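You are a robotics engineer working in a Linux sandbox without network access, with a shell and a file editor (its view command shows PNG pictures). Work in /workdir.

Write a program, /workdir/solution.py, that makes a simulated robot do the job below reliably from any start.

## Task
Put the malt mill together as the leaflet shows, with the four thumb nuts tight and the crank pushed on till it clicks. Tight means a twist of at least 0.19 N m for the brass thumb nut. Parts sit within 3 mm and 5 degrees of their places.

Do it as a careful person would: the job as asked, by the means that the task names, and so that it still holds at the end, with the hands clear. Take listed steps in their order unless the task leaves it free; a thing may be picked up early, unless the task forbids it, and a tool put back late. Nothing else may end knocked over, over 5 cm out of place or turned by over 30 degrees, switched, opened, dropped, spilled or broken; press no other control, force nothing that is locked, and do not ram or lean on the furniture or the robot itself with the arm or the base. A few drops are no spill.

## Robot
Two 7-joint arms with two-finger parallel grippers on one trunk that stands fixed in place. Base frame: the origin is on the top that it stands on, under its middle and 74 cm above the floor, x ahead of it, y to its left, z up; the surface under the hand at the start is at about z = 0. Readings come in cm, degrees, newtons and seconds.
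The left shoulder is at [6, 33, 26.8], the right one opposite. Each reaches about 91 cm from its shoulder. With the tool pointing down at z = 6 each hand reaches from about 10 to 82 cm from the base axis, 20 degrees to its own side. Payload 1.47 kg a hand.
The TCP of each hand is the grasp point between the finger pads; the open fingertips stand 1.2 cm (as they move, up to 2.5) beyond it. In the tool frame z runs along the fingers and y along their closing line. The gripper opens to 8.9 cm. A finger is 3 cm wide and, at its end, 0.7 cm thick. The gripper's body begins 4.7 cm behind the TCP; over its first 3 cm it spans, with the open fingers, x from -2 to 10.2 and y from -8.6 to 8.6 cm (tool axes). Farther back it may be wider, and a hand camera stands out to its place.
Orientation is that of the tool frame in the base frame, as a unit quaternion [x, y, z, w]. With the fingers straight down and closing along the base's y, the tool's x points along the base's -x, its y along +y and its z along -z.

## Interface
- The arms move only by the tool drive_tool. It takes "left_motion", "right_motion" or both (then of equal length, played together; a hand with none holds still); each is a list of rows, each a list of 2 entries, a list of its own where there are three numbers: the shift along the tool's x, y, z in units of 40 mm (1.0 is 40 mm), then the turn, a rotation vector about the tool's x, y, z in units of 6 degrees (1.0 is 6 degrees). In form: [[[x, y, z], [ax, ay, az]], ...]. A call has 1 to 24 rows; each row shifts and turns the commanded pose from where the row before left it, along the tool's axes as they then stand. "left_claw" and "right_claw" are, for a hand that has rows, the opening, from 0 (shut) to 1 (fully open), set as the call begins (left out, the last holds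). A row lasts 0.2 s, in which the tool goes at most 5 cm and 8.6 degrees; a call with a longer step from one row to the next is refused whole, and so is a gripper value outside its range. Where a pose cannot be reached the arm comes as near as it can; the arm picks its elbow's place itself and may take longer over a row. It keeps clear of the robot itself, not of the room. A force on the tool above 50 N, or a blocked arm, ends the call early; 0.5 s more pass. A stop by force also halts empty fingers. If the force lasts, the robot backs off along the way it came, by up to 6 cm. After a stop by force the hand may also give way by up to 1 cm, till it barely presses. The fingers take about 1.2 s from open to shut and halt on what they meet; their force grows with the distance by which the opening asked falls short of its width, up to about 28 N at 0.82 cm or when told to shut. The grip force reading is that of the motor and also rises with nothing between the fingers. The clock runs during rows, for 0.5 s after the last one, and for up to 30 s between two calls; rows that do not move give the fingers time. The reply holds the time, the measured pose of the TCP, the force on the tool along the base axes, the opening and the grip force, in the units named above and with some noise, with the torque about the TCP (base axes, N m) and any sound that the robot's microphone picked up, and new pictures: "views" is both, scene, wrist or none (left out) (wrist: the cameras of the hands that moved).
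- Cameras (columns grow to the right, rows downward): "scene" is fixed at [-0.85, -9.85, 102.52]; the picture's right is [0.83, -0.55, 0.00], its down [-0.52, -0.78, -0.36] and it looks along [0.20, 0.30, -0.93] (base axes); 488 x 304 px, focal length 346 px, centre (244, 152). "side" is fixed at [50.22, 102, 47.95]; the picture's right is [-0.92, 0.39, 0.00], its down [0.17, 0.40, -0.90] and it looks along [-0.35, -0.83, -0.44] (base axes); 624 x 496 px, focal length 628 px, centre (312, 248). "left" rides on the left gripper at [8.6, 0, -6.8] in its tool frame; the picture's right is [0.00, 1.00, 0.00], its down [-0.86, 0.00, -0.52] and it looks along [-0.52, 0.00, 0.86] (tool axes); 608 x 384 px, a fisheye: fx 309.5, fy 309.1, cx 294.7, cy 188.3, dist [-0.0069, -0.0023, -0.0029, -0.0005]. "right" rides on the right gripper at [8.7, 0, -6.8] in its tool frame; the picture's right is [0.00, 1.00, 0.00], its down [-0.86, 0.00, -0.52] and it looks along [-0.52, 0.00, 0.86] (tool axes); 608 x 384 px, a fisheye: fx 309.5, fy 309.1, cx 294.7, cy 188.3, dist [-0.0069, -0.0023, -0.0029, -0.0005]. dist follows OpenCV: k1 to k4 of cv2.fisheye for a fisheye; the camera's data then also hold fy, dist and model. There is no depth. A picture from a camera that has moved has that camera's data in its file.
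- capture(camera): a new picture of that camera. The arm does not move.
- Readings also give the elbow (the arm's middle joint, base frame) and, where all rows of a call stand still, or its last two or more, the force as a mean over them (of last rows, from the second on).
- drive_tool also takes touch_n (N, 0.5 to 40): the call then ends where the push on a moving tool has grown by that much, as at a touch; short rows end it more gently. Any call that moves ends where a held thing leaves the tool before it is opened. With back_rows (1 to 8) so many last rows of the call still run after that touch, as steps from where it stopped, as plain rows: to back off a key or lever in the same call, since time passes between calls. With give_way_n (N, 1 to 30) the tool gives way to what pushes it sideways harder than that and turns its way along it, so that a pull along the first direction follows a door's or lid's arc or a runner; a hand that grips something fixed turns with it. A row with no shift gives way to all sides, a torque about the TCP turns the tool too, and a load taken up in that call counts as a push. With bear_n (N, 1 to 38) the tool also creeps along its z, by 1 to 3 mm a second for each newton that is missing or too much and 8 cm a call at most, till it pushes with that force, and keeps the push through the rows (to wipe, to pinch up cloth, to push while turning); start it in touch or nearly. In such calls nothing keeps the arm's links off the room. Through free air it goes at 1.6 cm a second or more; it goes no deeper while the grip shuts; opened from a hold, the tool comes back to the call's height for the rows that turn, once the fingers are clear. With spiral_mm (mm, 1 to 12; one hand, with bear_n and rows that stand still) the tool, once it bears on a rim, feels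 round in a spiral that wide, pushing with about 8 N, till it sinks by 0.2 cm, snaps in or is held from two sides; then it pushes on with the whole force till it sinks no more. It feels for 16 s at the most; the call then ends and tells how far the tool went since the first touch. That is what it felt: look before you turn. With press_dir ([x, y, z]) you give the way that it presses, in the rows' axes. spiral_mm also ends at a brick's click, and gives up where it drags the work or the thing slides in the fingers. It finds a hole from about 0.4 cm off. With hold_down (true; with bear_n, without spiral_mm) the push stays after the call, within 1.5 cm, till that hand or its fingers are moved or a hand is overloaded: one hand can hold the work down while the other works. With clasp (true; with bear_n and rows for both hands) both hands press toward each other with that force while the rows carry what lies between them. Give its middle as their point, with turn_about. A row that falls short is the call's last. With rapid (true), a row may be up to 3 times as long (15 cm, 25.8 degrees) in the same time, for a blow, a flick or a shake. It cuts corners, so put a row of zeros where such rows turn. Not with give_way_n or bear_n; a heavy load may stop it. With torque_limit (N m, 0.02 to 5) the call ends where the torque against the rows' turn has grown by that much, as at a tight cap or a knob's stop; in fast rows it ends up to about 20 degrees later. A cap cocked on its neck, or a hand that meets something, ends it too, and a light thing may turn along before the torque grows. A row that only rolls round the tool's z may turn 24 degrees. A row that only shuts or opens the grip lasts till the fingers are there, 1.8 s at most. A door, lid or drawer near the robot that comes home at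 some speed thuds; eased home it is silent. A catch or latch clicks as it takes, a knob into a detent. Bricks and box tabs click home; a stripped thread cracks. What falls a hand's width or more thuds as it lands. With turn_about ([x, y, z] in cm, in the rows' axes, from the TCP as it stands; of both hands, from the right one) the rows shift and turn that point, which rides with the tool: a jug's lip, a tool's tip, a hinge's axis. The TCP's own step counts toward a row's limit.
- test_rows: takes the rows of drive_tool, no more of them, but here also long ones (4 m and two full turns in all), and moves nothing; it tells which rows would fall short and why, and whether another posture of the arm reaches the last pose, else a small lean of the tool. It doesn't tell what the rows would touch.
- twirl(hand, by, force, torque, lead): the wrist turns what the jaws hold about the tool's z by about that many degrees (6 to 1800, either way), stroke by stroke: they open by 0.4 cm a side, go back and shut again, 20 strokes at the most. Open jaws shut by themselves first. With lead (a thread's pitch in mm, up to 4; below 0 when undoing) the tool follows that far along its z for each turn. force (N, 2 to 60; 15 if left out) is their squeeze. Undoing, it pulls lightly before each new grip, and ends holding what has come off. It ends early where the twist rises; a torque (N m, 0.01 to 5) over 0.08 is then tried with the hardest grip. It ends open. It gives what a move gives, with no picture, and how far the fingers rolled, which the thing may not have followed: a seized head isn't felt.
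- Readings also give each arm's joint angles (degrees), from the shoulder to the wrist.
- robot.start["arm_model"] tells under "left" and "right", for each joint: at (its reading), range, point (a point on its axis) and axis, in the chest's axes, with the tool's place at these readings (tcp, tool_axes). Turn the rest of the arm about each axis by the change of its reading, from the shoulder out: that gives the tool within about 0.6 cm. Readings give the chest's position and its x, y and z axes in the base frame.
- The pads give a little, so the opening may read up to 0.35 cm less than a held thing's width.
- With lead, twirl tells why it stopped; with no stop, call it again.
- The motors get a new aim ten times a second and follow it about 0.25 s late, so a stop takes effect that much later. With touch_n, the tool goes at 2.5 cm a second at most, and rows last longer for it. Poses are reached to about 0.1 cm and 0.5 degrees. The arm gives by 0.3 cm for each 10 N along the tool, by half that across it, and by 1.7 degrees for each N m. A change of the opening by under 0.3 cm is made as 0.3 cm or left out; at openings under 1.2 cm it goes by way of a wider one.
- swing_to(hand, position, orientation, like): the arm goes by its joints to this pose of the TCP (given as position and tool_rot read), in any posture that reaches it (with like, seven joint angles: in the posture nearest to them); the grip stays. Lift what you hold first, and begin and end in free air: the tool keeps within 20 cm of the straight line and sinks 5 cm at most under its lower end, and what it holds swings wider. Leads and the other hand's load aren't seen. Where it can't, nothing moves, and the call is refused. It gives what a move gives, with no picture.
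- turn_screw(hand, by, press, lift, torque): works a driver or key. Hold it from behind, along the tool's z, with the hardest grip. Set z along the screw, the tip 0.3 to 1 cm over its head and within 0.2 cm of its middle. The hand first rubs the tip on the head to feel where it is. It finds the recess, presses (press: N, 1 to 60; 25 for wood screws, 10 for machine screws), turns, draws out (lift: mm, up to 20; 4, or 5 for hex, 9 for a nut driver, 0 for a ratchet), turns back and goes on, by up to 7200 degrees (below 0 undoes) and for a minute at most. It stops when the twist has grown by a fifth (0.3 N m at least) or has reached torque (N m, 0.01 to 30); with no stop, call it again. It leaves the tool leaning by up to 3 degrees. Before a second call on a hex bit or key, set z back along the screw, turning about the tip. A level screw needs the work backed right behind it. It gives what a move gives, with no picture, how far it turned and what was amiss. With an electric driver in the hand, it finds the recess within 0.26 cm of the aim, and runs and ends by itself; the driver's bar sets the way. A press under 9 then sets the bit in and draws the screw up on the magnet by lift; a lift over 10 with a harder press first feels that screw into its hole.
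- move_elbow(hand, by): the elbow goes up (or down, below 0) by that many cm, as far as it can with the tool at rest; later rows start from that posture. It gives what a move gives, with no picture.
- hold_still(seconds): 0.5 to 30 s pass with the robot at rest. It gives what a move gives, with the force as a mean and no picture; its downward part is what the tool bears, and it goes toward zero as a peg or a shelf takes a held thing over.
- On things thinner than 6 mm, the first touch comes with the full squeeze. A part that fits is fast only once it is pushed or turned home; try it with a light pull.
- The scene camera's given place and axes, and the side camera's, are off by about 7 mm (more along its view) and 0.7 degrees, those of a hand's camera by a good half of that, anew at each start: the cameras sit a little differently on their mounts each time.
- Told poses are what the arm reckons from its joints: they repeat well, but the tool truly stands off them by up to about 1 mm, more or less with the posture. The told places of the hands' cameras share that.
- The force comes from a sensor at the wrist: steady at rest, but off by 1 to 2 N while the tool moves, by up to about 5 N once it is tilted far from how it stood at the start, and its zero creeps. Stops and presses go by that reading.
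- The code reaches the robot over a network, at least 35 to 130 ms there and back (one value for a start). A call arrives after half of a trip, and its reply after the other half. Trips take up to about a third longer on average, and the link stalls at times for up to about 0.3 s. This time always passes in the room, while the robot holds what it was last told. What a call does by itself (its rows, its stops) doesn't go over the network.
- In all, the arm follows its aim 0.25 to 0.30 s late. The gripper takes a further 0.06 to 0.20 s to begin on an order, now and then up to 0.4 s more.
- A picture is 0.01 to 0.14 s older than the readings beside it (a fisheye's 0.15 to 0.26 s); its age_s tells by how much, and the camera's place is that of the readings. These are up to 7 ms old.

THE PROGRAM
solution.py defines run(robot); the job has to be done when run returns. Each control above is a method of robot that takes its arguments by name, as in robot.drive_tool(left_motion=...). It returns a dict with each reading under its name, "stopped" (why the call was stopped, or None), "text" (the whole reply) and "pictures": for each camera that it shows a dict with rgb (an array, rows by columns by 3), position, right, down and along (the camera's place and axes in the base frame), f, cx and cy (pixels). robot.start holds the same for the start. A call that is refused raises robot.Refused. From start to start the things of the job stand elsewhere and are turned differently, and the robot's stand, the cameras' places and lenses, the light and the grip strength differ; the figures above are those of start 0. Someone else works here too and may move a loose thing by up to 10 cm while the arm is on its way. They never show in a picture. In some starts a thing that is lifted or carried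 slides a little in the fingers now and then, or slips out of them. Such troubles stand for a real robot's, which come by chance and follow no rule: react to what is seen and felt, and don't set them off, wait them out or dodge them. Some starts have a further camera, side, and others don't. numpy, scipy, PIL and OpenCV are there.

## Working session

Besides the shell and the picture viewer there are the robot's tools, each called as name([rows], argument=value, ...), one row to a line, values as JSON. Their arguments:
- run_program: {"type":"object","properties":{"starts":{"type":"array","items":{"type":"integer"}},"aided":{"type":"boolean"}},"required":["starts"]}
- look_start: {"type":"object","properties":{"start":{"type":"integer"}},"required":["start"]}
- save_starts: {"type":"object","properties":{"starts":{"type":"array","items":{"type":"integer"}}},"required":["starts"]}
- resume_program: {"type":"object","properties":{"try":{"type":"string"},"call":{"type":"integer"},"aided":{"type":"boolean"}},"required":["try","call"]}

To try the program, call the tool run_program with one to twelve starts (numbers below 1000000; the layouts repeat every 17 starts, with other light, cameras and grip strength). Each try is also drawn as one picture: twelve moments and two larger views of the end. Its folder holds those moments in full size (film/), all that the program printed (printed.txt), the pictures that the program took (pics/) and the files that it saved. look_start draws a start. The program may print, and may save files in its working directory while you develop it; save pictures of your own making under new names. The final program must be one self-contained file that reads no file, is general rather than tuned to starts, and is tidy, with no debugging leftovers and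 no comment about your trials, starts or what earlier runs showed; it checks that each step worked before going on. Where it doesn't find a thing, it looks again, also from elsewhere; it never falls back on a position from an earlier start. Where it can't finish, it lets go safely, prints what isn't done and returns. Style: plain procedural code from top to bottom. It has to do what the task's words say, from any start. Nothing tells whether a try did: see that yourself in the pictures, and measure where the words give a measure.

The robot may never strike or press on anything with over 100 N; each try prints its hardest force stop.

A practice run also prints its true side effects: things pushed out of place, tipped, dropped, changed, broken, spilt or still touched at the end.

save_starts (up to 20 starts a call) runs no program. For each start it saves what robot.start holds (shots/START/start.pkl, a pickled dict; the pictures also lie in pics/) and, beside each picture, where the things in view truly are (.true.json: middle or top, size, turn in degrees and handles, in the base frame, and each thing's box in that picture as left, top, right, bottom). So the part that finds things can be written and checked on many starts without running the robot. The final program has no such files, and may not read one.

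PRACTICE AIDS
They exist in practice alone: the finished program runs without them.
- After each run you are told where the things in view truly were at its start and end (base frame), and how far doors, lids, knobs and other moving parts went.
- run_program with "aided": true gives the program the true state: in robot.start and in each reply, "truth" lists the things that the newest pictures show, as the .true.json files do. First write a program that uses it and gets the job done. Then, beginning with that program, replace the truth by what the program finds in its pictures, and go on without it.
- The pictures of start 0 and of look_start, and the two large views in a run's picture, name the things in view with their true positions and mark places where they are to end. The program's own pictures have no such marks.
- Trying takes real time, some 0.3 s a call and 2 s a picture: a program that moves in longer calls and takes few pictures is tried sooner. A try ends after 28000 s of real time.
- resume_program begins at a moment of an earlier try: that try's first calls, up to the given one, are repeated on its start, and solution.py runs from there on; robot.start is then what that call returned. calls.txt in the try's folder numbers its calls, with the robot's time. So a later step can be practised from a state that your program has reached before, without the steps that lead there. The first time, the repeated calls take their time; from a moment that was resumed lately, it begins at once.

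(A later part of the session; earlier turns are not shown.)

```bash
cd /workdir && cat src/a_geometry.py src/b_parts.py src/c_arm.py
```

```text
"""Assemble the malt mill. Lengths are in cm, angles in degrees, poses are 4 x 4 matrices."""
import itertools

import cv2
import numpy as np
from scipy.spatial import ConvexHull
from scipy.spatial.transform import Rotation

HANDS = ('left', 'right')
OTHER = {'left': 'right', 'right': 'left'}


class Stuck(Exception):
    """A step that cannot be carried on with as it stands."""


# ---------------------------------------------------------------- poses

def rot(axis, angle):
    """Rotation matrices about the x, y or z axis (0, 1, 2), for one angle or an array of them."""
    angle = np.radians(np.asarray(angle, float))
    j, k = (axis + 1) % 3, (axis + 2) % 3
    R = np.zeros(angle.shape + (3, 3))
    R[..., axis, axis] = 1
    R[..., j, j] = R[..., k, k] = np.cos(angle)
    R[..., k, j] = np.sin(angle)
    R[..., j, k] = -R[..., k, j]
    return R


def pose(position=(0, 0, 0), R=np.eye(3)):
    T = np.eye(4)
    T[:3, :3], T[:3, 3] = R, position
    return T


def shift(x=0.0, y=0.0, z=0.0):
    return pose((x, y, z))


def turn(axis, angle):
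    return pose(R=rot(axis, angle))


def twist(v):
    """The pose that shifts by v[:3] and turns by the rotation vector v[3:]."""
    return pose(v[:3], Rotation.from_rotvec(v[3:], degrees=True).as_matrix())


def untwist(T):
    return np.r_[T[:3, 3], Rotation.from_matrix(T[:3, :3]).as_rotvec(degrees=True)]


def inv(T):
    return pose(-T[:3, :3].T @ T[:3, 3], T[:3, :3].T)


def carry(T, points):
    return np.asarray(points, float) @ T[:3, :3].T + T[:3, 3]


def norm(v):
    return np.linalg.norm(v, axis=-1)


def unit(v):
    return v / (norm(v)[..., None] + 1e-12)


def wrap(angle, period=360):
    return (angle + period / 2) % period - period / 2


def yaw_of(T):
    return np.degrees(np.arctan2(T[1, 0], T[0, 0]))


def apart(A, B):
    """The distance and the angle between two poses."""
    v = untwist(inv(A) @ B)
    return norm(v[:3]), norm(v[3:])


def between(A, B, share):
    return A @ twist(untwist(inv(A) @ B) * share)


DOWN = turn(1, 180)


# ---------------------------------------------------------------- convex solids and their edges
# A solid is ten planes (outward normal, offset); an edge sample is a point, a direction and a
# radius, which is not zero where the edge is the outline of a round rod.

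def solid(planes):
    planes = np.array(planes, float)
    planes /= norm(planes[:, :3])[:, None]
    return np.concatenate([planes, planes])[:10]


def box(xs, ys, zs):
    return solid([[*(sign * np.eye(3)[axis]), sign * span[sign > 0]]
                  for axis, span in enumerate((xs, ys, zs)) for sign in (-1, 1)])


def hull(points):
    faces = np.unique(ConvexHull(points).equations.round(4) + 0.0, axis=0) * (1, 1, 1, -1)
    return solid([*faces, *box(*zip(np.min(points, 0), np.max(points, 0)))])


def cross_axes(direction):
    u = unit(np.cross(direction, np.eye(3)[np.argmin(abs(direction))]))
    return u, np.cross(direction, u)


def rod(a, b, radius):
    a, b = np.array(a, float), np.array(b, float)
    along = unit(b - a)
    u, v = cross_axes(along)
    sides = [u * np.cos(t) + v * np.sin(t) for t in np.arange(8) * np.pi / 4]
    return solid([[*-along, -along @ a], [*along, along @ b]] + [[*n, n @ a + 0.96 * radius] for n in sides])


def moved(T, solids):
    normals = solids[..., :3] @ T[:3, :3].T
    return np.concatenate([normals, (solids[..., 3] + normals @ T[:3, 3])[..., None]], -1)


def distance_to(solids, points):
    """For every point and solid, a lower bound of the distance; negative inside."""
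    flat = np.asarray(points, np.float32).reshape(-1, 3)
    planes = solids.astype(np.float32)
    result = flat @ planes[:, 0, :3].T - planes[:, 0, 3]
    for k in range(1, 10):
        np.maximum(result, flat @ planes[:, k, :3].T - planes[:, k, 3], out=result)
    return result.reshape(np.shape(points)[:-1] + (len(solids),))


def hidden(solids, eye, points, slack=0.06):
    """Which points have a solid between them and the eye."""
    rays = (points - eye).astype(np.float32)
    enter, leave = np.zeros((len(rays), len(solids)), np.float32), np.ones((len(rays), len(solids)), np.float32)
    for planes in solids.astype(np.float32).transpose(1, 0, 2):
        rate = rays @ planes[:, :3].T + 1e-12
        share = (planes[:, 3] - slack - planes[:, :3] @ eye.astype(np.float32)) / rate
        np.maximum(enter, share, out=enter, where=rate < 0)
        np.minimum(leave, share, out=leave, where=rate > 0)
    return (enter < leave).any(1)


def line(a, b, radius=0.0, step=0.3):
    a, b = np.array(a, float), np.array(b, float)
    count = max(1, int(norm(b - a) / step))
    points = a + np.outer((np.arange(count) + 0.5) / count, b - a)
    return np.c_[points, np.tile([*unit(b - a), radius], (count, 1))]


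def barrel(a, b, radius, step=0.3):
    return np.concatenate([line(a, b, radius, step), line(a, b, -radius, step)])


def ring(centre, axis, radius, count=16):
    u, v = cross_axes(np.eye(3)[axis])
    t = (np.arange(count)[:, None] + 0.5) * 2 * np.pi / count
    return np.c_[centre + radius * (u * np.cos(t) + v * np.sin(t)), v * np.cos(t) - u * np.sin(t), np.zeros(count)]


def rectangle(xs, ys, z, step=0.3):
    corners = [(xs[0], ys[0], z), (xs[1], ys[0], z), (xs[1], ys[1], z), (xs[0], ys[1], z)]
    return np.concatenate([line(corners[k - 1], corners[k], step=step) for k in range(4)])


def box_edges(xs, ys, zs, step=0.3):
    return np.concatenate([rectangle(xs, ys, z, step) for z in zs]
                          + [line((x, y, zs[0]), (x, y, zs[1]), step=step) for x in xs for y in ys])


def moved_edges(T, edges):
    return np.c_[carry(T, edges[:, :3]), edges[:, 3:6] @ T[:3, :3].T, edges[:, 6]]


def balls_along(a, b, radius):
    count = int(norm(np.subtract(b, a)) / radius) + 2
    return np.c_[np.linspace(a, b, count), np.full(count, radius)]


def both(half, middle=0.0):
    return middle - half, middle + half


# ---------------------------------------------------------------- the parts
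# Each part is described in its own frame: z is up when it lies on the mat as delivered. The mill's
# x runs along the rollers towards the crank and its label faces -y.

PLATE_X, STUD_Y, SEAT_Y = 6.0, 4.8, 1.6
BASE_TOP, PLATE_TOP, BLOCK_TOP, BAR_TOP, THREAD_TOP, STUD_TOP = 2.0, 8.8, 11.0, 12.6, 13.1, 14.6
AXIS_Z, SHAFT_END, CRANK_THROW = 11.0, 11.2, 7.4
SIDES = (-1, 1)
ROLLERS, FIXTURES = ('idler', 'drive'), ('cradle', 'leaflet')


def shape(solids, edges, balls, rest=0.0):
    """Solids for sight lines and clearance, visible edges, covering balls, and the origin's height on the mat."""
    return {'solids': np.array(solids), 'edges': np.concatenate(edges), 'balls': np.concatenate(balls), 'rest': rest}


def frame_shape():
    slabs = [(both(8.5), both(7.5), (0, BASE_TOP))] + [(both(0.8, s * PLATE_X), both(6.2), (BASE_TOP, PLATE_TOP)) for s in SIDES]
    rods = ([((sx * PLATE_X, sy * STUD_Y, PLATE_TOP), (sx * PLATE_X, sy * STUD_Y, STUD_TOP), 0.3) for sx in SIDES for sy in SIDES]
            + [((-5.2, s * 5.4, 7.1), (5.2, s * 5.4, 7.1), 0.4) for s in SIDES])
    return shape([box(*slab) for slab in slabs] + [rod(*r) for r in rods],
                 [rectangle(xs, ys, zs[1]) for xs, ys, zs in slabs]
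                 + [line((x, y, zs[0]), (x, y, zs[1])) for xs, ys, zs in slabs[1:] for x in xs for y in ys],
                 [balls_along((-7.6, y, 1), (7.6, y, 1), 1.05) for y in (-6.6, -2.2, 2.2, 6.6)]
                 + [balls_along((s * 7.6, -6.6, 1), (s * 7.6, 6.6, 1), 1.05) for s in SIDES]
                 + [balls_along((s * PLATE_X, -5, z), (s * PLATE_X, 5, z), 1.6) for s in SIDES for z in (5, 8, 13)])


def beam_edges(height, notched):
    """The edges of a bearing block or bar; its two seats are cut into the face at the height given."""
    spans = [(-6.2, -SEAT_Y - 0.53), (0.53 - SEAT_Y, SEAT_Y - 0.53), (SEAT_Y + 0.53, 6.2)]
    arcs = np.concatenate([ring((sx * 0.8, sy * SEAT_Y, notched), 0, 0.53, 14) for sx in SIDES for sy in SIDES])
    return ([rectangle(both(0.8), span, notched, 0.25) for span in spans] + [rectangle(both(0.8), both(6.2), height - notched, 0.25)]
            + [line((sx * 0.8, sy * 6.2, 0), (sx * 0.8, sy * 6.2, height), step=0.25) for sx in SIDES for sy in SIDES]
            + [ring((0, s * STUD_Y, z), 2, 0.36, 12) for s in SIDES for z in (0, height)] + [arcs[abs(arcs[:, 2] - height / 2) < height / 2]])


def roller_shape(end):
    return shape([rod((-5, 0, 0), (5, 0, 0), 1.5), rod((-8.8, 0, 0), (end, 0, 0), 0.5)],
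                 [barrel((-5, 0, 0), (5, 0, 0), 1.5), barrel((-8.7, 0, 0), (-5, 0, 0), 0.5), barrel((5, 0, 0), (end - 0.1, 0, 0), 0.5)]
                 + [ring((5 * s, 0, 0), 0, 1.5, 24) for s in SIDES] + [ring((x, 0, 0), 0, 0.45, 10) for x in (-8.8, end)],
                 [balls_along((-8.4, 0, 0), (end - 0.4, 0, 0), 0.55), balls_along((-3.8, 0, 0), (3.8, 0, 0), 1.55)], rest=1.5)


def cradle_shape():
    rails = [(both(0.5, s * 5.9), span, (0.4, 2.3)) for s in SIDES for span in ((-6, -4.1), (-2.9, 2.9), (4.1, 6))]
    return shape([box(both(6.4), both(6), (0, 0.4))] + [box(*rail) for rail in rails],
                 [rectangle(both(6.4), both(6), 0.4)] + [rectangle(xs, ys, 2.3) for xs, ys, _ in rails], [np.zeros((0, 4))])


def hopper_shape():
    levels = [(5.0, 2.6, 0.0), (5.0, 2.6, 2.6), (8.5, 6.4, 8.4), (8.5, 6.4, 10.0)]
    corners = [(-1, -1), (1, -1), (1, 1), (-1, 1)]
    walls = [hull([(sx * (x - inset), sy * (y - inset), z) for x, y, z in levels[k:k + 2] for sx, sy in (corners[c - 1], corners[c])
                   for inset in (0, 0.2)]) for k in range(3) for c in range(4)]
    creases = [line(*[(sx * x, sy * y, z) for x, y, z in levels[k:k + 2]], step=0.4) for k in range(3) for sx, sy in corners]
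    outlines = [rectangle(both(x), both(y), z, 0.4) for x, y, z in levels + [(4.85, 2.45, 2.6), (8.35, 6.25, 8.4), (8.33, 6.24, 10.0)]]
    tabs = [(both(1, s * PLATE_X), both(2.6)) for s in SIDES]
    return shape(walls + [box(*tab, (0, 0.25)) for tab in tabs],
                 creases + outlines + [rectangle(*tab, 0.25) for tab in tabs] + [ring((s * PLATE_X, 0, 0.25), 2, 0.4, 12) for s in SIDES],
                 [balls_along((-6, y, 1), (6, y, 1), 1.05) for y in (-1.6, 0, 1.6)]
                 + [balls_along(*[(sx * x, sy * y, z) for sx, sy in (corners[c - 1], corners[c])], 1.3)
                    for x, y, z in ((4.8, 2.5, 4), (6.1, 3.9, 6.2), (7.4, 5.3, 8.8)) for c in range(4)])


def crank_shape():
    """The origin is the mouth of the bore; x runs out along the handle and y along the arm."""
    hub, grip = ((0.05, 0, 0), (2.33, 0, 0), 1.19), ((3.1, CRANK_THROW, 0), (8.6, CRANK_THROW, 0), 1.21)
    rails = ([barrel((x, 1.2, z), (x, 8.05, z), 0.155) for x in (1.59, 2.03) for z in both(0.7)]
             + [barrel((x, 8.2, -0.7), (x, 8.2, 0.7), 0.155) for x in (1.59, 2.03)])
    return shape([rod(*hub), rod((2.6, CRANK_THROW, 0), (8.9, CRANK_THROW, 0), 1.21), box((1.43, 2.19), (0.7, 8.36), both(0.85))],
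                 [barrel(*hub, step=0.2), barrel(*grip), *rails, ring((0, 0, 0), 0, 1.09, 28), ring((2.38, 0, 0), 0, 1.09, 28),
                  ring((9.26, CRANK_THROW, 0), 0, 0.89, 20)],
                 [[(1.2, 0, 0, 1.4)], balls_along((2, 1, 0), (2, 7.6, 0), 0.95), balls_along((3.3, CRANK_THROW, 0), (8.2, CRANK_THROW, 0), 1.25)],
                 rest=1.2)


def leaflet_shape():
    """The origin is the middle of the sheet's lower edge; it leans back along x."""
    sheet = [(0, -21, 0), (0, 21, 0), (13.2, 21, 26.5), (13.2, -21, 26.5)]
    return shape([hull(sheet + [(19.3, -21, 0), (19.3, 21, 0)])], [line(sheet[k - 1], sheet[k], step=0.7) for k in range(4)], [np.zeros((0, 4))])


SHAPES = {
    'frame': frame_shape(),
    'block': shape([box(both(0.8), both(6.2), (0, 2.2))], beam_edges(2.2, 2.2), [balls_along((0, -5.3, 1.1), (0, 5.3, 1.1), 1.15)]),
    'bar': shape([box(both(0.8), both(6.2), (0, 1.6)), rod((0, 0, 1.6), (0, 0, 2.8), 0.25)], beam_edges(1.6, 0.0) + [barrel((0, 0, 1.6), (0, 0, 2.8), 0.25, 0.2)],
                 [balls_along((0, -5.4, 0.9), (0, 5.4, 0.9), 0.95)]),
    'idler': roller_shape(8.8),
    'drive': roller_shape(SHAFT_END),
    'nut': shape([rod((0, 0, 0.55), (0, 0, 1.7), 1.3), rod((0, 0, 0), (0, 0, 0.55), 0.8)],
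                 [ring((0, 0, 1.7), 2, 1.222, 32), ring((0, 0, 1.7), 2, 0.31, 12), ring((0, 0, 0.6), 2, 1.265, 24),
                  barrel((0, 0, 0.65), (0, 0, 1.6), 1.28, 0.2), ring((0, 0, 0), 2, 0.77, 20), ring((0, 0, 0), 2, 0.35, 12),
                  barrel((0, 0, 0.05), (0, 0, 0.46), 0.8, 0.2)], [[(0, 0, 1.2, 1.25)]]),
    'hopper': hopper_shape(),
    'crank': crank_shape(),
    'cradle': cradle_shape(),
    'leaflet': leaflet_shape(),
}

# The other ways in which a part can come to rest: its name, the turn that lays it so, the spot and the
# width at which it is then gripped (always across y), and how it is to be laid next to get it upright.
FALLEN = {
    'tipped nut': ('nut', turn(1, 50), (0, 0, 1.1), 2.6, 'nut'),
    'nut on its rim': ('nut', turn(1, 90), (0, 0, 1.1), 2.6, 'nut'),
    'overturned nut': ('nut', turn(1, 180), (0, 0, 1.1), 2.6, 'nut on its rim'),
    'block on end': ('block', turn(2, 90) @ turn(0, 90), (0, 3.2, 1.1), 1.6, 'block'),
    'block on its side': ('block', turn(2, 90) @ turn(1, 90), (0, 3.2, 1.1), 2.2, 'block on end'),
    'overturned block': ('block', turn(2, 90) @ turn(1, 180), (0, 3.2, 1.1), 1.6, 'block on end'),
    'bar on end': ('bar', turn(2, 90) @ turn(0, 90), (0, 3.2, 0.8), 1.6, 'bar'),
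    'bar on its side': ('bar', turn(2, 90) @ turn(1, 90), (0, 3.6, 0.8), 1.6, 'bar on end'),
    'hopper on its side': ('hopper', turn(2, 90) @ turn(0, 65.7), (8.4, 0, 9.3), 0.3, 'hopper'),
    'hopper on end': ('hopper', turn(1, 80), (0, 6.3, 9.3), 0.3, 'hopper'),
    'overturned hopper': ('hopper', turn(1, 180), (0, 0, 1.0), 5.2, 'hopper on end'),
    'overturned crank': ('crank', turn(0, 180), None, 2.4, None),
}


def tilted(own, tilt):
    edges = moved_edges(tilt, own['edges'])
    lowest = (edges[:, 2] - abs(edges[:, 6]) * norm(edges[:, 3:5])).min()
    return shape(moved(tilt, own['solids']), [edges], [np.c_[carry(tilt, own['balls'][:, :3]), own['balls'][:, 3]]], -lowest)


SHAPES.update({kind: tilted(SHAPES[name], tilt) for kind, (name, tilt, *_) in FALLEN.items()})

# The walls, the shelf, the camera mast and the feet of the two arms.
ROOM = np.array([box((-99, 99), (-99, -52), (0, 200)), box((64, 99), (-99, 199), (0, 200)), box((-99, -9), (-99, -5), (0, 200)),
                 rod((0, 0, 0), (0, 0, 4.3), 4.8), rod((0, 0, 4), (0, 0, 8.5), 3.9), box((-11, 6.2), both(2.6), (8, 10.8)),
                 rod((0, 0, 10), (-27, -2, 108), 1.9)]
                + [rod((6, y, 0), (6, y, 1.1), 6.5) for y in (-33, 33)] + [box((-4.5, 2), both(2.5, y), (0, 6)) for y in (-33, 33)])


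# ---------------------------------------------------------------- the arms

SHOULDER = {'left': np.array([6, 33, 26.8]), 'right': np.array([6, -33, 26.8])}
JOINT_SIGN = {'left': np.array([-1.0, 1, -1, 1, -1, 1, -1]), 'right': np.ones(7)}
JOINT_OFFSET = np.array([[0, 0, 0], [0, 0, 0], [0, 0, 0], [5.25, 0, 29.3], [-7.75, 0, 34.25], [0, 0, 0], [-7.6, 0, 0]])
JOINT_LOW = np.array([-175.0, -116, -175, -3, -175, -95, -175])
JOINT_HIGH = np.array([175.0, 118, 175, 181, 175, 178, 175])
TOOL_LENGTH = 24.68
FULL_GAP, FINGERTIP_THICKNESS = 8.88, 0.7
PARK = {'left': np.array([-135.0, -10, 60, 105, 8, 85, 0]), 'right': np.array([15.0, -15, 0, 115, 0, 80, 0])}

# Balls that cover the right arm (the left one is its mirror image): link, x, y, z, radius.
ARM_BALLS = np.array(
    [[0, 0, 0, z, 4.9] for z in (-24, -20.5, -17, -13.5, -10, -6)]
    + [[0, 0, -0.5, 0, 5.4], [1, 0, 3.5, 0, 5.2], [1, 0, 7.5, 0, 5.5], [1, 0, 7.5, 5.5, 5.2], [1, 0, 7.5, 11, 5.4],
       [1, 0, 3.5, 11, 5], [1, 0, 0, 11, 5], [1, 0, 0, 16, 4.8], [2, 0.5, 0, 21, 4.8], [2, 3, 0, 26, 4.8],
       [2, 5.25, 0.5, 29.3, 5], [3, 0, -4, 0, 4.8], [3, 0, -7, 0, 5], [3, -4, -7, 4.5, 4.6], [3, -7.75, -7, 9, 5],
       [3, -7.75, -3, 9, 4.6], [3, -7.75, 0, 9, 4.8], [3, -7.75, 0, 14, 4.6], [3, -7.75, 0, 19, 4.4],
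       [4, 0, -3, -12, 3.8], [4, 0, -6.5, -7, 3.5], [4, 0, -6, 0, 4.4], [5, 0, -2, 0, 4], [5, 0, 2.5, 0, 4.4],
       [5, -4, 1, 0, 4.2], [5, -7.6, 0, -1, 4.6], [5, -7.6, 0, 3.5, 4.2]])
TRUNK = slice(0, 14)
WRIST = slice(25, None)


def forward(hand, q):
    """The origins and axes of the seven links and of the tool, for one posture or many."""
    q = np.asarray(q, float) * JOINT_SIGN[hand]
    R = np.broadcast_to(np.eye(3), q.shape[:-1] + (3, 3))
    p = np.broadcast_to(SHOULDER[hand], q.shape[:-1] + (3,))
    origins, axes = [], []
    for joint in range(7):
        p = p + R @ JOINT_OFFSET[joint]
        R = R @ rot(2 - joint % 2, q[..., joint])
        origins.append(p)
        axes.append(R)
    return np.stack(origins + [p + R[..., 2] * TOOL_LENGTH], -2), np.stack(axes + [R @ rot(2, 180)], -3)


def tool_at(hand, q):
    origins, axes = forward(hand, q)
    return pose(origins[7], axes[7])


def joint_room(q):
    return np.minimum(q - JOINT_LOW, JOINT_HIGH - q).min(-1)


def is_usable(Q):
    """Whether postures keep off the joint limits, with the wrist not flipped and the elbow not hanging out sideways."""
    return (joint_room(Q) > 6) & (abs(Q[..., 4]) < 100) & (Q[..., 5] > -20) & ((Q[..., 1] > -35) | (abs(Q[..., 0]) < 75))


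def inverse(hand, T):
    """The usable postures that reach a tool pose, in closed form for a sweep of wrist rolls."""
    q7 = np.arange(-165.0, 166, 2)
    R6 = T[:3, :3] @ rot(2, 180 - q7)
    wrist = T[:3, 3] - R6 @ (JOINT_OFFSET[6] + (0, 0, TOOL_LENGTH)) - SHOULDER[hand]
    upper, fore = JOINT_OFFSET[3], JOINT_OFFSET[4]
    cosine = (norm(wrist) ** 2 - upper @ upper - fore @ fore) / (2 * norm(upper) * norm(fore))
    q4 = np.degrees(np.arctan2(upper[0], upper[2]) - np.arctan2(fore[0], fore[2]) + np.arccos(cosine.clip(-1, 1)))
    in_4, in_6 = rot(1, -q4) @ upper + fore, np.einsum('nji,nj->ni', R6, wrist)
    sine = -in_6[:, 1] / in_4[:, 0]
    real = (abs(cosine) < 0.97) & (abs(sine) < 1)
    q7, R6, q4, in_4, in_6, sine = [np.concatenate([v[real]] * 2) for v in (q7, R6, q4, in_4, in_6, sine)]
    q5 = np.arcsin(sine)
    q5[real.sum():] = np.pi - q5[real.sum():]
    q6 = np.degrees(np.arctan2(in_4[:, 0] * np.cos(q5), in_4[:, 2]) - np.arctan2(in_6[:, 0], in_6[:, 2]))
    q5 = np.degrees(q5)
    R3 = R6 @ rot(1, -q6) @ rot(2, -q5) @ rot(1, -q4)
    shoulder = np.degrees([np.arctan2(R3[:, 1, 2], R3[:, 0, 2]), np.arccos(R3[:, 2, 2].clip(-1, 1)),
                           np.arctan2(R3[:, 2, 1], -R3[:, 2, 0])])
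    Q = np.stack([*shoulder, q4, q5, q6, q7], -1)
    Q = wrap(np.concatenate([Q, Q * (1, -1, 1, 1, 1, 1, 1) + (180, 0, 180, 0, 0, 0, 0)]) * JOINT_SIGN[hand])
    return Q[is_usable(Q)]


def follow(hand, q, goal):
    """The postures that the arm passes through on a straight move, or None if it cannot make it."""
    start = tool_at(hand, q)
    length, angle = apart(start, goal)
    count = int(max(length, angle / 4)) + 1
    path = [np.array(q, float)]
    for share in np.arange(1, count + 1) / count:
        aim, q = between(start, goal, share), path[-1]
        for _ in range(2):
            origins, axes = forward(hand, q)
            spin = axes[np.arange(7), :, 2 - np.arange(7) % 2] * JOINT_SIGN[hand][:, None]
            J = np.c_[np.cross(spin, origins[7] - origins[:7]) / 100, spin].T
            error = np.r_[(aim[:3, 3] - origins[7]) / 100, Rotation.from_matrix(aim[:3, :3] @ axes[7].T).as_rotvec()]
            q = q + np.degrees(J.T @ np.linalg.solve(J @ J.T + 1e-5 * np.eye(6), error))
        if joint_room(q) < min(3, joint_room(path[0])) or abs(q - path[-1]).max() > 12:
            return None
        path.append(q)
    return np.array(path) if apart(tool_at(hand, path[-1]), goal)[0] < 0.2 else None


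def fingertip(gap):
    """How far the fingertips stand beyond the TCP."""
    return np.sqrt(5.5 ** 2 - (gap / 2 - 0.9) ** 2) - 3.0


def gripper_balls(gap):
    """Balls (x, y, z, radius) that cover the gripper, in the tool frame."""
    g, tip = gap / 2, fingertip(gap)
    finger = ([[x, g + 0.35, tip - 0.35, 0.35] for x in (-1.2, -0.4, 0.4, 1.2)]
              + [[x, g + 0.62, tip - back, 0.62] for x in (-0.9, 0, 0.9) for back in (1.6, 2.6, 3.6)]
              + [[x, g + 0.9, tip - 4.7, 1.0] for x in (-0.6, 0.6)]
              + [[0, g + 2.5, tip - 5.9, 0.9], [0, g + 3.9, tip - 7.1, 0.9]])
    flank = [[-1.1, 4.2, -5.8, 1.2], [1.9, 4.2, -5.8, 1.2], [0.3, 2.8, -7.3, 2.8], [0.3, 2.8, -10, 3], [0, 1.8, -13, 3.7],
             [-4.3, 1.2, -10.2, 2.3], [0, 3.9, -16.5, 1.3]]
    side = np.array(finger + flank)
    return np.concatenate([side, side * (1, -1, 1, 1),
                           [[0.3, 0, -7.3, 2.8], [0, 0, -17, 4.0], [8.9, 0, -8.4, 2.1], [5.5, 0, -11.2, 1.2]]])


def robot_balls(hand, Q, tool_balls):
    """The centres (posture, ball, xyz) and the radii of the balls of an arm and its tool."""
    origins, axes = forward(hand, np.atleast_2d(Q))
    link = np.r_[ARM_BALLS[:, 0].astype(int), np.full(len(tool_balls), 7)]
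    balls = np.concatenate([ARM_BALLS[:, 1:] * (1, JOINT_SIGN[hand][0], 1, 1), tool_balls])
    return origins[:, link] + np.einsum('nbij,bj->nbi', axes[:, link], balls[:, :3]), balls[:, 3]


def ball_gap(a, radii_a, b, radii_b):
    """The least gap between two sets of balls, for each posture."""
    square = (a * a).sum(-1)[..., None] + (b * b).sum(-1)[..., None, :] - 2 * a @ np.swapaxes(b, -1, -2)
    return (np.sqrt(np.maximum(square, 0)) - radii_a[:, None] - radii_b).min((-1, -2))
```

```bash
cd /workdir && cat src/d_motion.py src/e_sight.py
```

```text
# ---------------------------------------------------------------- readings and free space

def call(job, control, **arguments):
    """Use one of the robot's controls and keep its readings."""
    reply = getattr(job['robot'], control)(**arguments)
    if 'left_position' in reply:
        job['now'] = reply
    return reply


def tool(job, hand):
    now = job['now']
    return pose(now[hand + '_position'], Rotation.from_quat(now[hand + '_tool_rot']).as_matrix())


def joints(job, hand):
    return np.array(job['now'][hand + '_joint angles'])


def gap_of(job, hand):
    return job['now'][hand + '_finger_gap']


def force_on(job, hand):
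    return np.array(job['now'][hand + '_contact_force'])


def pose_of(part):
    return part['on']['pose'] @ part['seat'] if part.get('on') else part['pose']


def solids_of(part):
    return moved(pose_of(part), SHAPES[part['kind']]['solids'])


def obstacles(job, but=()):
    """The solids of the room and of all parts that lie in a known place."""
    return np.concatenate([job['room']] + [solids_of(part) for part in job['parts']
                                           if not part.get('hand') and not part.get('lost') and not any(part is other for other in but)])


def lying_parts(job, but):
    return [part for part in job['parts'] if part is not but and not (part.get('hand') or part.get('on') or part.get('lost'))]


def held_by(job, hand):
    return next((part for part in job['parts'] if part.get('hand') == hand), None)


def load_balls(kind, in_hand):
    balls = SHAPES[kind]['balls']
    return np.c_[carry(in_hand, balls[:, :3]), balls[:, 3]]


def tool_balls(job, hand):
    """The balls of a gripper as it stands and of what it holds."""
    balls, part = gripper_balls(gap_of(job, hand)), held_by(job, hand)
    return np.concatenate([balls, load_balls(part['kind'], part['in hand'])]) if part else balls


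def room_around(solids, centres, radii):
    """The least distance of balls from the solids and the table, for each posture."""
    distance = np.minimum(distance_to(solids, centres).min(-1), centres[..., 2] + 0.3)
    return (distance - radii).min(-1)


def arm_room(job, hand, Q, balls, other_q=None):
    """How far an arm's links keep from the room, and the arm with its tool from the robot's own guard zone."""
    other = OTHER[hand]
    centres, radii = robot_balls(hand, Q, balls)
    others, other_radii = robot_balls(other, joints(job, other) if other_q is None else other_q, tool_balls(job, other))
    links = slice(6, len(ARM_BALLS))
    return np.min([room_around(obstacles(job), centres[:, links], radii[links]),
                   ball_gap(centres[:, 6:], radii[6:], others, other_radii) - 1.3,
                   ball_gap(centres[:, WRIST], radii[WRIST], centres[:, TRUNK], radii[TRUNK]) - 1.3], 0)


def awkwardness(hand, Q):
    """A cost that prefers a high elbow, a straight wrist and joints far from their limits."""
    origins, _ = forward(hand, Q)
    return (0.5 * (56 - origins[:, 3, 2]) + 0.03 * abs(Q[:, 4]) + 0.05 * np.maximum(abs(Q[:, 2]) - 80, 0)
            + 0.4 * np.maximum(25 - joint_room(Q), 0) + 0.3 * np.maximum(50 - Q[:, 3], 0) + 0.2 * np.maximum(15 - abs(Q[:, 5]), 0))


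def best_posture(job, hand, poses, balls, other_q=None, need=1.0):
    """The posture at the first pose from which the arm passes best through the others, and its cost."""
    Q = inverse(hand, poses[0])
    if not len(Q):
        return None, np.inf
    room = arm_room(job, hand, Q, balls, other_q)
    cost = awkwardness(hand, Q) + 0.015 * abs(Q - joints(job, hand)).sum(1) + 2 * np.maximum(4 - room, 0)
    cost[room < need] = np.inf
    for _ in range(6):
        k = np.argmin(cost)
        if np.isinf(cost[k]):
            break
        path = Q[k][None]
        for goal in poses[1:]:
            leg = follow(hand, path[-1], goal)
            if leg is None:
                break
            path = np.concatenate([path, leg[1:]])
        else:
            least = arm_room(job, hand, path, balls, other_q).min()
            if least >= need:
                return Q[k], cost[k] + awkwardness(hand, path[-1:])[0] + 2 * max(4 - least, 0)
        cost[abs(Q - Q[k]).max(1) < 25] = np.inf
    return None, np.inf


# ---------------------------------------------------------------- moving

def find_path(job, hand, goal, margin):
    """Postures between which the arm can swing to the goal and keep this margin from everything, or None."""
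    start, balls, solids = joints(job, hand), tool_balls(job, hand), obstacles(job)
    ends = np.array([start, goal])

    def rooms(Q):
        centres, radii = robot_balls(hand, Q, balls)
        return np.array([room_around(solids, centres[:, len(ARM_BALLS):], radii[len(ARM_BALLS):]), arm_room(job, hand, Q, balls)])

    at_ends = rooms(ends)
    at_ends = at_ends - 0.25 * abs(at_ends) - 0.05

    def free(a, b):
        Q = np.linspace(a, b, int(abs(b - a).max() / 2) + 2)
        need = (at_ends[:, None] + 0.05 * norm(Q[:, None] - ends)).min(-1).clip(None, [[max(margin, 1.5)], [margin]])
        return all((rooms(Q[some]) >= need[:, some]).all() for some in (slice(1, None, 6), slice(None)))

    if free(start, goal):
        return [goal]
    for rise in (6, 12, 20):
        lifted = [follow(hand, q, shift(z=rise) @ tool_at(hand, q)) for q in ends]
        a, b = [q if path is None else path[-1] for q, path in zip(ends, lifted)]
        for path in ([start, a, goal], [start, b, goal], [start, a, b, goal]):
            if all(free(*leg) for leg in zip(path, path[1:])):
                return path[1:]
    trees, random = [[[start]], [[goal]]], np.random.default_rng(int(job['now']['t']))
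    top = forward(hand, ends)[0][:, 7, 2].max()
    for attempt in range(int(1200 / margin)):
        sample = start + (goal - start) * random.random(7) + random.normal(0, 15 + attempt * margin / 15, 7)
        T = tool_at(hand, sample)
        if not is_usable(sample) or T[2, 2] > -0.3 or T[2, 3] > top + 5 + attempt * margin / 20:
            continue
        grown = []
        for tree in trees:
            branch = min(tree, key=lambda path: norm(path[-1] - sample))
            for q in (sample, branch[-1] + 25 * unit(sample - branch[-1])):
                if is_usable(q) and free(branch[-1], q):
                    tree.append(branch + [q])
                    grown += [tree[-1]] if q is sample else []
                    break
        if len(grown) == 2:
            rest, path = grown[0] + grown[1][-2::-1], []
            while len(rest) > 1:
                rest = rest[next(k for k in range(len(rest) - 1, 0, -1) if k == 1 or free(rest[0], rest[k])):]
                path.append(rest[0])
            return path
    return None


def swing(job, hand, start, goal):
    """Go straight through joint space. Where the robot will not do that in one swing, go in halves, and glide the shortest."""
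    track = forward(hand, np.linspace(start, goal, 12))[0][:, 7]
    bulge, sag = norm(track - np.linspace(track[0], track[-1], 12)).max(), track[[0, -1], 2].min() - track[:, 2].min()
    T = tool_at(hand, goal)
    if bulge < 12 and sag < 1.5:
        try:
            return not call(job, 'swing_to', hand=hand, position=T[:3, 3].tolist(), like=goal.tolist(),
                            orientation=Rotation.from_matrix(T[:3, :3]).as_quat().tolist())['stopped']
        except job['robot'].Refused:
            if abs(goal - start).max() < 20:
                return follow(hand, joints(job, hand), T) is not None and glide(job, hand, T)
    return swing(job, hand, start, (start + goal) / 2) and swing(job, hand, (start + goal) / 2, goal)


def travel(job, hand, goal):
    path = find_path(job, hand, goal, 3.0) or find_path(job, hand, goal, 1.8) or find_path(job, hand, goal, 0.8)
    if not path:
        raise Stuck(f'no free way for the {hand} arm')
    for q in path:
        if not swing(job, hand, joints(job, hand), q):
            raise Stuck(f'the {hand} arm was stopped on its way')


def motion(hand, rows):
    """Rows of (shift in cm, turn in degrees) along the tool's axes, as the robot takes them."""
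    return {hand + '_motion': [[(v[:3] / 4).tolist(), (v[3:] / 6).tolist()] for v in rows]}


def drive(job, hand, rows, **options):
    return call(job, 'drive_tool', **motion(hand, rows), **options)


def rows_to(job, hand, goal, step):
    start = tool(job, hand)
    length, angle = apart(start, goal)
    count = int(max(length / step, angle / 6)) + 1
    poses = [between(start, goal, k / count) for k in range(count + 1)]
    return [untwist(inv(a) @ b) for a, b in zip(poses, poses[1:])]


def can_reach(job, hand, goal):
    return 'fall short' not in call(job, 'test_rows', **motion(hand, rows_to(job, hand, goal, 2.0)[:24]))['text']


def glide(job, hand, goal, step=2.0, **options):
    """Move the tool along a straight line; tells whether it got there without being stopped."""
    rows = rows_to(job, hand, goal, step)
    for k in range(0, len(rows), 24):
        reply = drive(job, hand, rows[k:k + 24], **options)
        if reply['stopped'] or 'out of reach' in reply['text']:
            return False
    return True


def set_gap(job, hand, gap):
    drive(job, hand, [np.zeros(6)], **{hand + '_claw': float(np.clip(gap / FULL_GAP, 0, 1))})
    return gap_of(job, hand)


def park(job, hand):
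    """Swing an arm out of the way; the other one goes first if it bars the way."""
    if abs(joints(job, hand) - PARK[hand]).max() > 12:
        if not find_path(job, hand, PARK[hand], 0.8):
            travel(job, OTHER[hand], PARK[OTHER[hand]])
        travel(job, hand, PARK[hand])


def tool_room(solids, poses, balls):
    """The least distance of a tool from the solids and the table at these poses."""
    return room_around(solids, np.array([carry(T, balls[:, :3]) for T in poses]), balls[:, 3]).min()


def go_to_any(job, hand, choices):
    """Swing the tool to the handiest of several (pose, penalty) choices in free air."""
    balls, solids = tool_balls(job, hand), obstacles(job)
    reachable = [(*best_posture(job, hand, [T], balls), penalty) for T, penalty in choices if tool_room(solids, [T], balls) > 2]
    reachable = [choice for choice in reachable if choice[0] is not None]
    if not reachable:
        raise Stuck(f'out of reach of the {hand} arm')
    travel(job, hand, min(reachable, key=lambda choice: choice[1] + choice[2])[0])


# ---------------------------------------------------------------- fitting the parts to pictures

MOUNT = shift(8.65, 0, -6.8) @ turn(1, -31.1) @ turn(2, 90)
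BINS = 8


def new_view(picture, hand, T, gap):
    """A wrist picture with the tool pose and finger gap at which it was taken."""
    image = cv2.GaussianBlur(np.sqrt(picture['rgb'].astype(np.float32) + 8), (0, 0), 0.6)
    slope = norm(image[:, 2:] - image[:, :-2]) / 2
    return {'picture': picture, 'image': image, 'grain': float(np.percentile(slope, 30)) + 0.005, 'hand': hand, 'tool': T, 'gap': gap}


def look(job, hand):
    reply = drive(job, hand, [np.zeros(6)], views='wrist')
    return new_view(reply['pictures'][hand], hand, tool(job, hand), gap_of(job, hand))


def camera_of(job, view):
    return view['tool'] @ job['mount'][view['hand']]


def project(job, view, points):
    """Pixel positions of points in the base frame."""
    lens, seen = view['picture'], carry(inv(camera_of(job, view)), points)
    radius = np.hypot(seen[..., 0], seen[..., 1]) + 1e-9
    angle = np.arctan2(radius, seen[..., 2])
    bent = np.where(angle < 1.25, angle * np.polyval([*lens['dist'][::-1], 1], angle ** 2), 9) / radius
    return np.stack([lens['cx'] + lens['f'] * bent * seen[..., 0], lens['cy'] + lens['fy'] * bent * seen[..., 1]], -1)


def in_picture(view, pixels, margin=4):
    rows, columns = view['image'].shape[:2]
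    return (abs(pixels[..., 0] - columns / 2) < columns / 2 - margin) & (abs(pixels[..., 1] - rows / 2) < rows / 2 - margin)


def sample(image, pixels):
    return cv2.remap(image, pixels.astype(np.float32), None, cv2.INTER_LINEAR, borderMode=cv2.BORDER_REPLICATE)


def finger_solids(gap):
    g, tip = gap / 2, fingertip(gap)
    profiles = [[(0, 0.1), (0.85, 0.1), (0.85, -1.2), (0, -1.2)], [(0, -0.9), (1.4, -0.9), (1.4, -4.2), (0, -4.2)],
                [(-0.3, -3.9), (1.7, -3.9), (4.8, -6.9), (4.8, -12), (-0.9, -12)]]
    return np.array([hull([(x, s * (g + y), tip + z) for x in both(1.6) for y, z in profile]) for profile in profiles for s in SIDES])


def place_in(view, part):
    """Where a part is when a picture is taken."""
    if part.get('on'):
        return place_in(view, part['on']) @ part['seat']
    return view['tool'] @ part['in hand'] if part.get('hand') == view['hand'] else part['pose']


def screens(job, view):
    """All that can stand between a camera and what it looks at."""
    columns = [rod((6, y, 0), (6, y, 32), 4.9) for y in (-33, 33)]
    return np.concatenate([moved(view['tool'], finger_solids(view['gap'])), columns, ROOM[3:]]
                          + [moved(place_in(view, part), SHAPES[part['kind']]['solids']) for part in job['parts']
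                             if part.get('hand') in (None, view['hand']) and not part.get('lost')])


def outline(job, view, part, solids):
    """The visible edge points of a part and of what is mounted on it, their pixels and their normals in the picture."""
    members = [part] + [other for other in job['parts'] if other.get('on') is part]
    edges = np.concatenate([moved_edges(place_in(view, member), SHAPES[member['kind']]['edges']) for member in members])
    eye = camera_of(job, view)[:3, 3]
    across = np.cross(edges[:, 3:6], unit(edges[:, :3] - eye))
    points = edges[:, :3] + edges[:, 6:] * unit(across)
    pixels = project(job, view, points)
    keep = in_picture(view, pixels) & (norm(across) > 0.3)
    keep[keep] = ~hidden(solids, eye, points[keep])
    tangent = unit(project(job, view, points[keep] + 0.01 * edges[keep, 3:6]) - pixels[keep])
    return points[keep], pixels[keep], tangent[:, ::-1] * (1, -1)


def edges_near(view, pixels, normals, reach):
    """Along each normal, the offsets of the picture's edges and how clear each is (0 to 1)."""
    steps = np.arange(-reach - 2, reach + 3.0)
    line_of = pixels[:, None] + steps[:, None] * normals[:, None]
    tangent = (normals[:, ::-1] * (-1, 1))[:, None]
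    before, middle, after = [sample(view['image'], line_of + k * tangent) for k in (-1.3, 0, 1.3)]
    profile = (before + middle + after) / 3
    slope = norm(profile[:, 2:] - profile[:, :-2]) / 2
    aslant = norm(after - before)[:, 2:-2] / 2.6
    left, peak, right = slope[:, :-2], slope[:, 1:-1], slope[:, 2:]
    strongest = cv2.dilate(slope, np.ones((1, 7), np.uint8))[:, 1:-1]
    real = (peak > left) & (peak >= right) & (peak > 0.35 * strongest) & (peak > 1.3 * aslant)
    offsets = steps[2:-2] + np.where(real, 0.5 * (right - left) / np.maximum(2 * peak - left - right, 1e-6), 0)
    return offsets, real * peak ** 2 / (peak ** 2 + (3 * view['grain']) ** 2)


def lever(T, points, pull):
    """How far points move along the given pulls for each component of a twist of the pose T."""
    local = pull @ T[:3, :3]
    return np.c_[local, np.radians(np.cross(carry(inv(T), points), local))]


def pivot_of(part):
    """The frame in which a part's pose is unsure: its own, or the finger pads' while it is held."""
    return inv(part['in hand']) @ shift(z=1.7) if part.get('hand') else np.eye(4)


def refine(job, views, loose, mount_spread=None, blurs=(3.0, 1.8, 1.1, 0.8)):
    """Fit poses to the pictures. loose lists (part, spread), the spread being how unsure each component of its twist is."""
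    unknowns = [(part, 'in hand' if part.get('hand') else 'pose', pivot_of(part), spread) for part, spread in loose]
    if mount_spread is not None:
        unknowns += [(job['mount'], hand, np.eye(4), mount_spread) for hand in HANDS]
    priors = [holder[key] for holder, key, _, _ in unknowns]
    stiffness = np.concatenate([unknown[3] for unknown in unknowns]).astype(float) ** -2
    strain = np.zeros(len(stiffness))
    for blur in blurs:
        found = []
        for view in views:
            solids = screens(job, view)
            for k, (part, _) in enumerate(loose):
                points, pixels, normals = outline(job, view, part, solids)
                if len(points) < 8:
                    continue
                pull = ((project(job, view, points[:, None] + 0.01 * np.eye(3)) - pixels[:, None]) * normals[:, None]).sum(-1) / 0.01
                J = np.zeros((len(points), len(unknowns), 6))
                J[:, k] = lever(place_in(view, part) @ unknowns[k][2], points, pull)
                if mount_spread is not None:
                    J[:, len(loose) + HANDS.index(view['hand'])] = -lever(camera_of(job, view), points, pull)
                found.append((J.reshape(len(points), -1), *edges_near(view, pixels, normals, int(2.5 * blur) + 2)))
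        if not found:
            return
        J, offsets, clear = [np.concatenate(column) for column in zip(*found)]
        step = np.zeros(len(strain))
        for _ in range(5):
            likely = clear * np.exp(-0.5 * ((offsets - (J @ step)[:, None]) / blur) ** 2)
            total = likely.sum(1) + 1e-9
            weighted = J.T * total / (total + 0.3) / (1.5 * blur) ** 2
            step = np.linalg.solve(weighted @ J + np.diag(stiffness), weighted @ ((likely * offsets).sum(1) / total) - stiffness * strain)
        strain += step
        for (holder, key, pivot, _), prior, change in zip(unknowns, priors, strain.reshape(-1, 6)):
            holder[key] = prior @ pivot @ twist(change) @ inv(pivot)


def match(job, view, part, blur=1.0):
    """How well a part's visible edges agree with a picture (0 to 1), and how many were tried."""
    _, pixels, normals = outline(job, view, part, screens(job, view))
    if len(pixels) < 8:
        return 0.0, 0
    offsets, clear = edges_near(view, pixels, normals, int(3 * blur) + 1)
    return (clear * np.exp(-0.5 * (offsets / blur) ** 2)).max(1).mean(), len(pixels)


def edge_maps(image, grain):
    """For each of BINS directions of the normal, measured from the first axis, how clear an edge each pixel is."""
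    down, across = np.gradient(image, axis=(0, 1))
    dd, da, aa = (down * down).sum(-1), (down * across).sum(-1), (across * across).sum(-1)
    angles = np.arange(BINS) * np.pi / BINS
    slopes = [np.sqrt(np.maximum(dd * c * c + 2 * da * c * s + aa * s * s, 0)) for c, s in zip(np.cos(angles), np.sin(angles))]
    return [(np.maximum(slopes[k] - slopes[k - BINS // 2], 0) / (slopes[k] + 4 * grain)).astype(np.float32) for k in range(BINS)]


def combinations(*ranges):
    return np.stack(np.meshgrid(*ranges), -1).reshape(-1, len(ranges)).astype(float)


def edge_scores(job, view, outlines, normals):
    """Roughly how well each of many outlines, all with about these normals, lies on the edges of a picture."""
    if 'edges' not in view:
        view['edges'] = np.array([cv2.GaussianBlur(cv2.dilate(layer, np.ones((3, 3))), (0, 0), 1.5) for layer in edge_maps(view['image'], view['grain'])])
    pixels = project(job, view, outlines).round().astype(int)
    inside, bins = in_picture(view, pixels), np.round(np.arctan2(*normals.T) * BINS / np.pi).astype(int) % BINS
    return (view['edges'][bins, pixels[..., 1] * inside, pixels[..., 0] * inside] * inside).sum(1) / max(len(bins), 1)


def search(job, view, part, spread, twists):
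    """Fit a part to a picture from where it is thought to be and from the likeliest of many twists; gives the match."""
    key, pivot = 'in hand' if part.get('hand') else 'pose', pivot_of(part)
    prior, origin = part[key], place_in(view, part) @ pivot
    points, _, normals = outline(job, view, part, screens(job, view))
    starts = [np.zeros(6)]
    if len(points) >= 8:
        scores = []
        for some in np.array_split(twists, len(twists) // 1000 + 1):
            turned = carry(inv(origin), points) @ Rotation.from_rotvec(-some[:, 3:], degrees=True).as_matrix()
            scores.append(edge_scores(job, view, carry(origin, turned + some[:, None, :3]), normals))
        scores = np.concatenate(scores)
        for _ in range(4):
            starts.append(twists[scores.argmax()])
            scores[norm((twists - starts[-1]) / (0.35, 0.35, 0.35, 7, 7, 7)) < 1] = 0
    fits = []
    for start in starts:
        part[key] = prior @ pivot @ twist(start) @ inv(pivot)
        refine(job, [view], [(part, spread)])
        score, count = match(job, view, part)
        fits.append(((score - 0.3 - 0.03 * start.any()) * count, score, part[key]))
    _, score, part[key] = max(fits, key=lambda fit: fit[0])
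    return score
```

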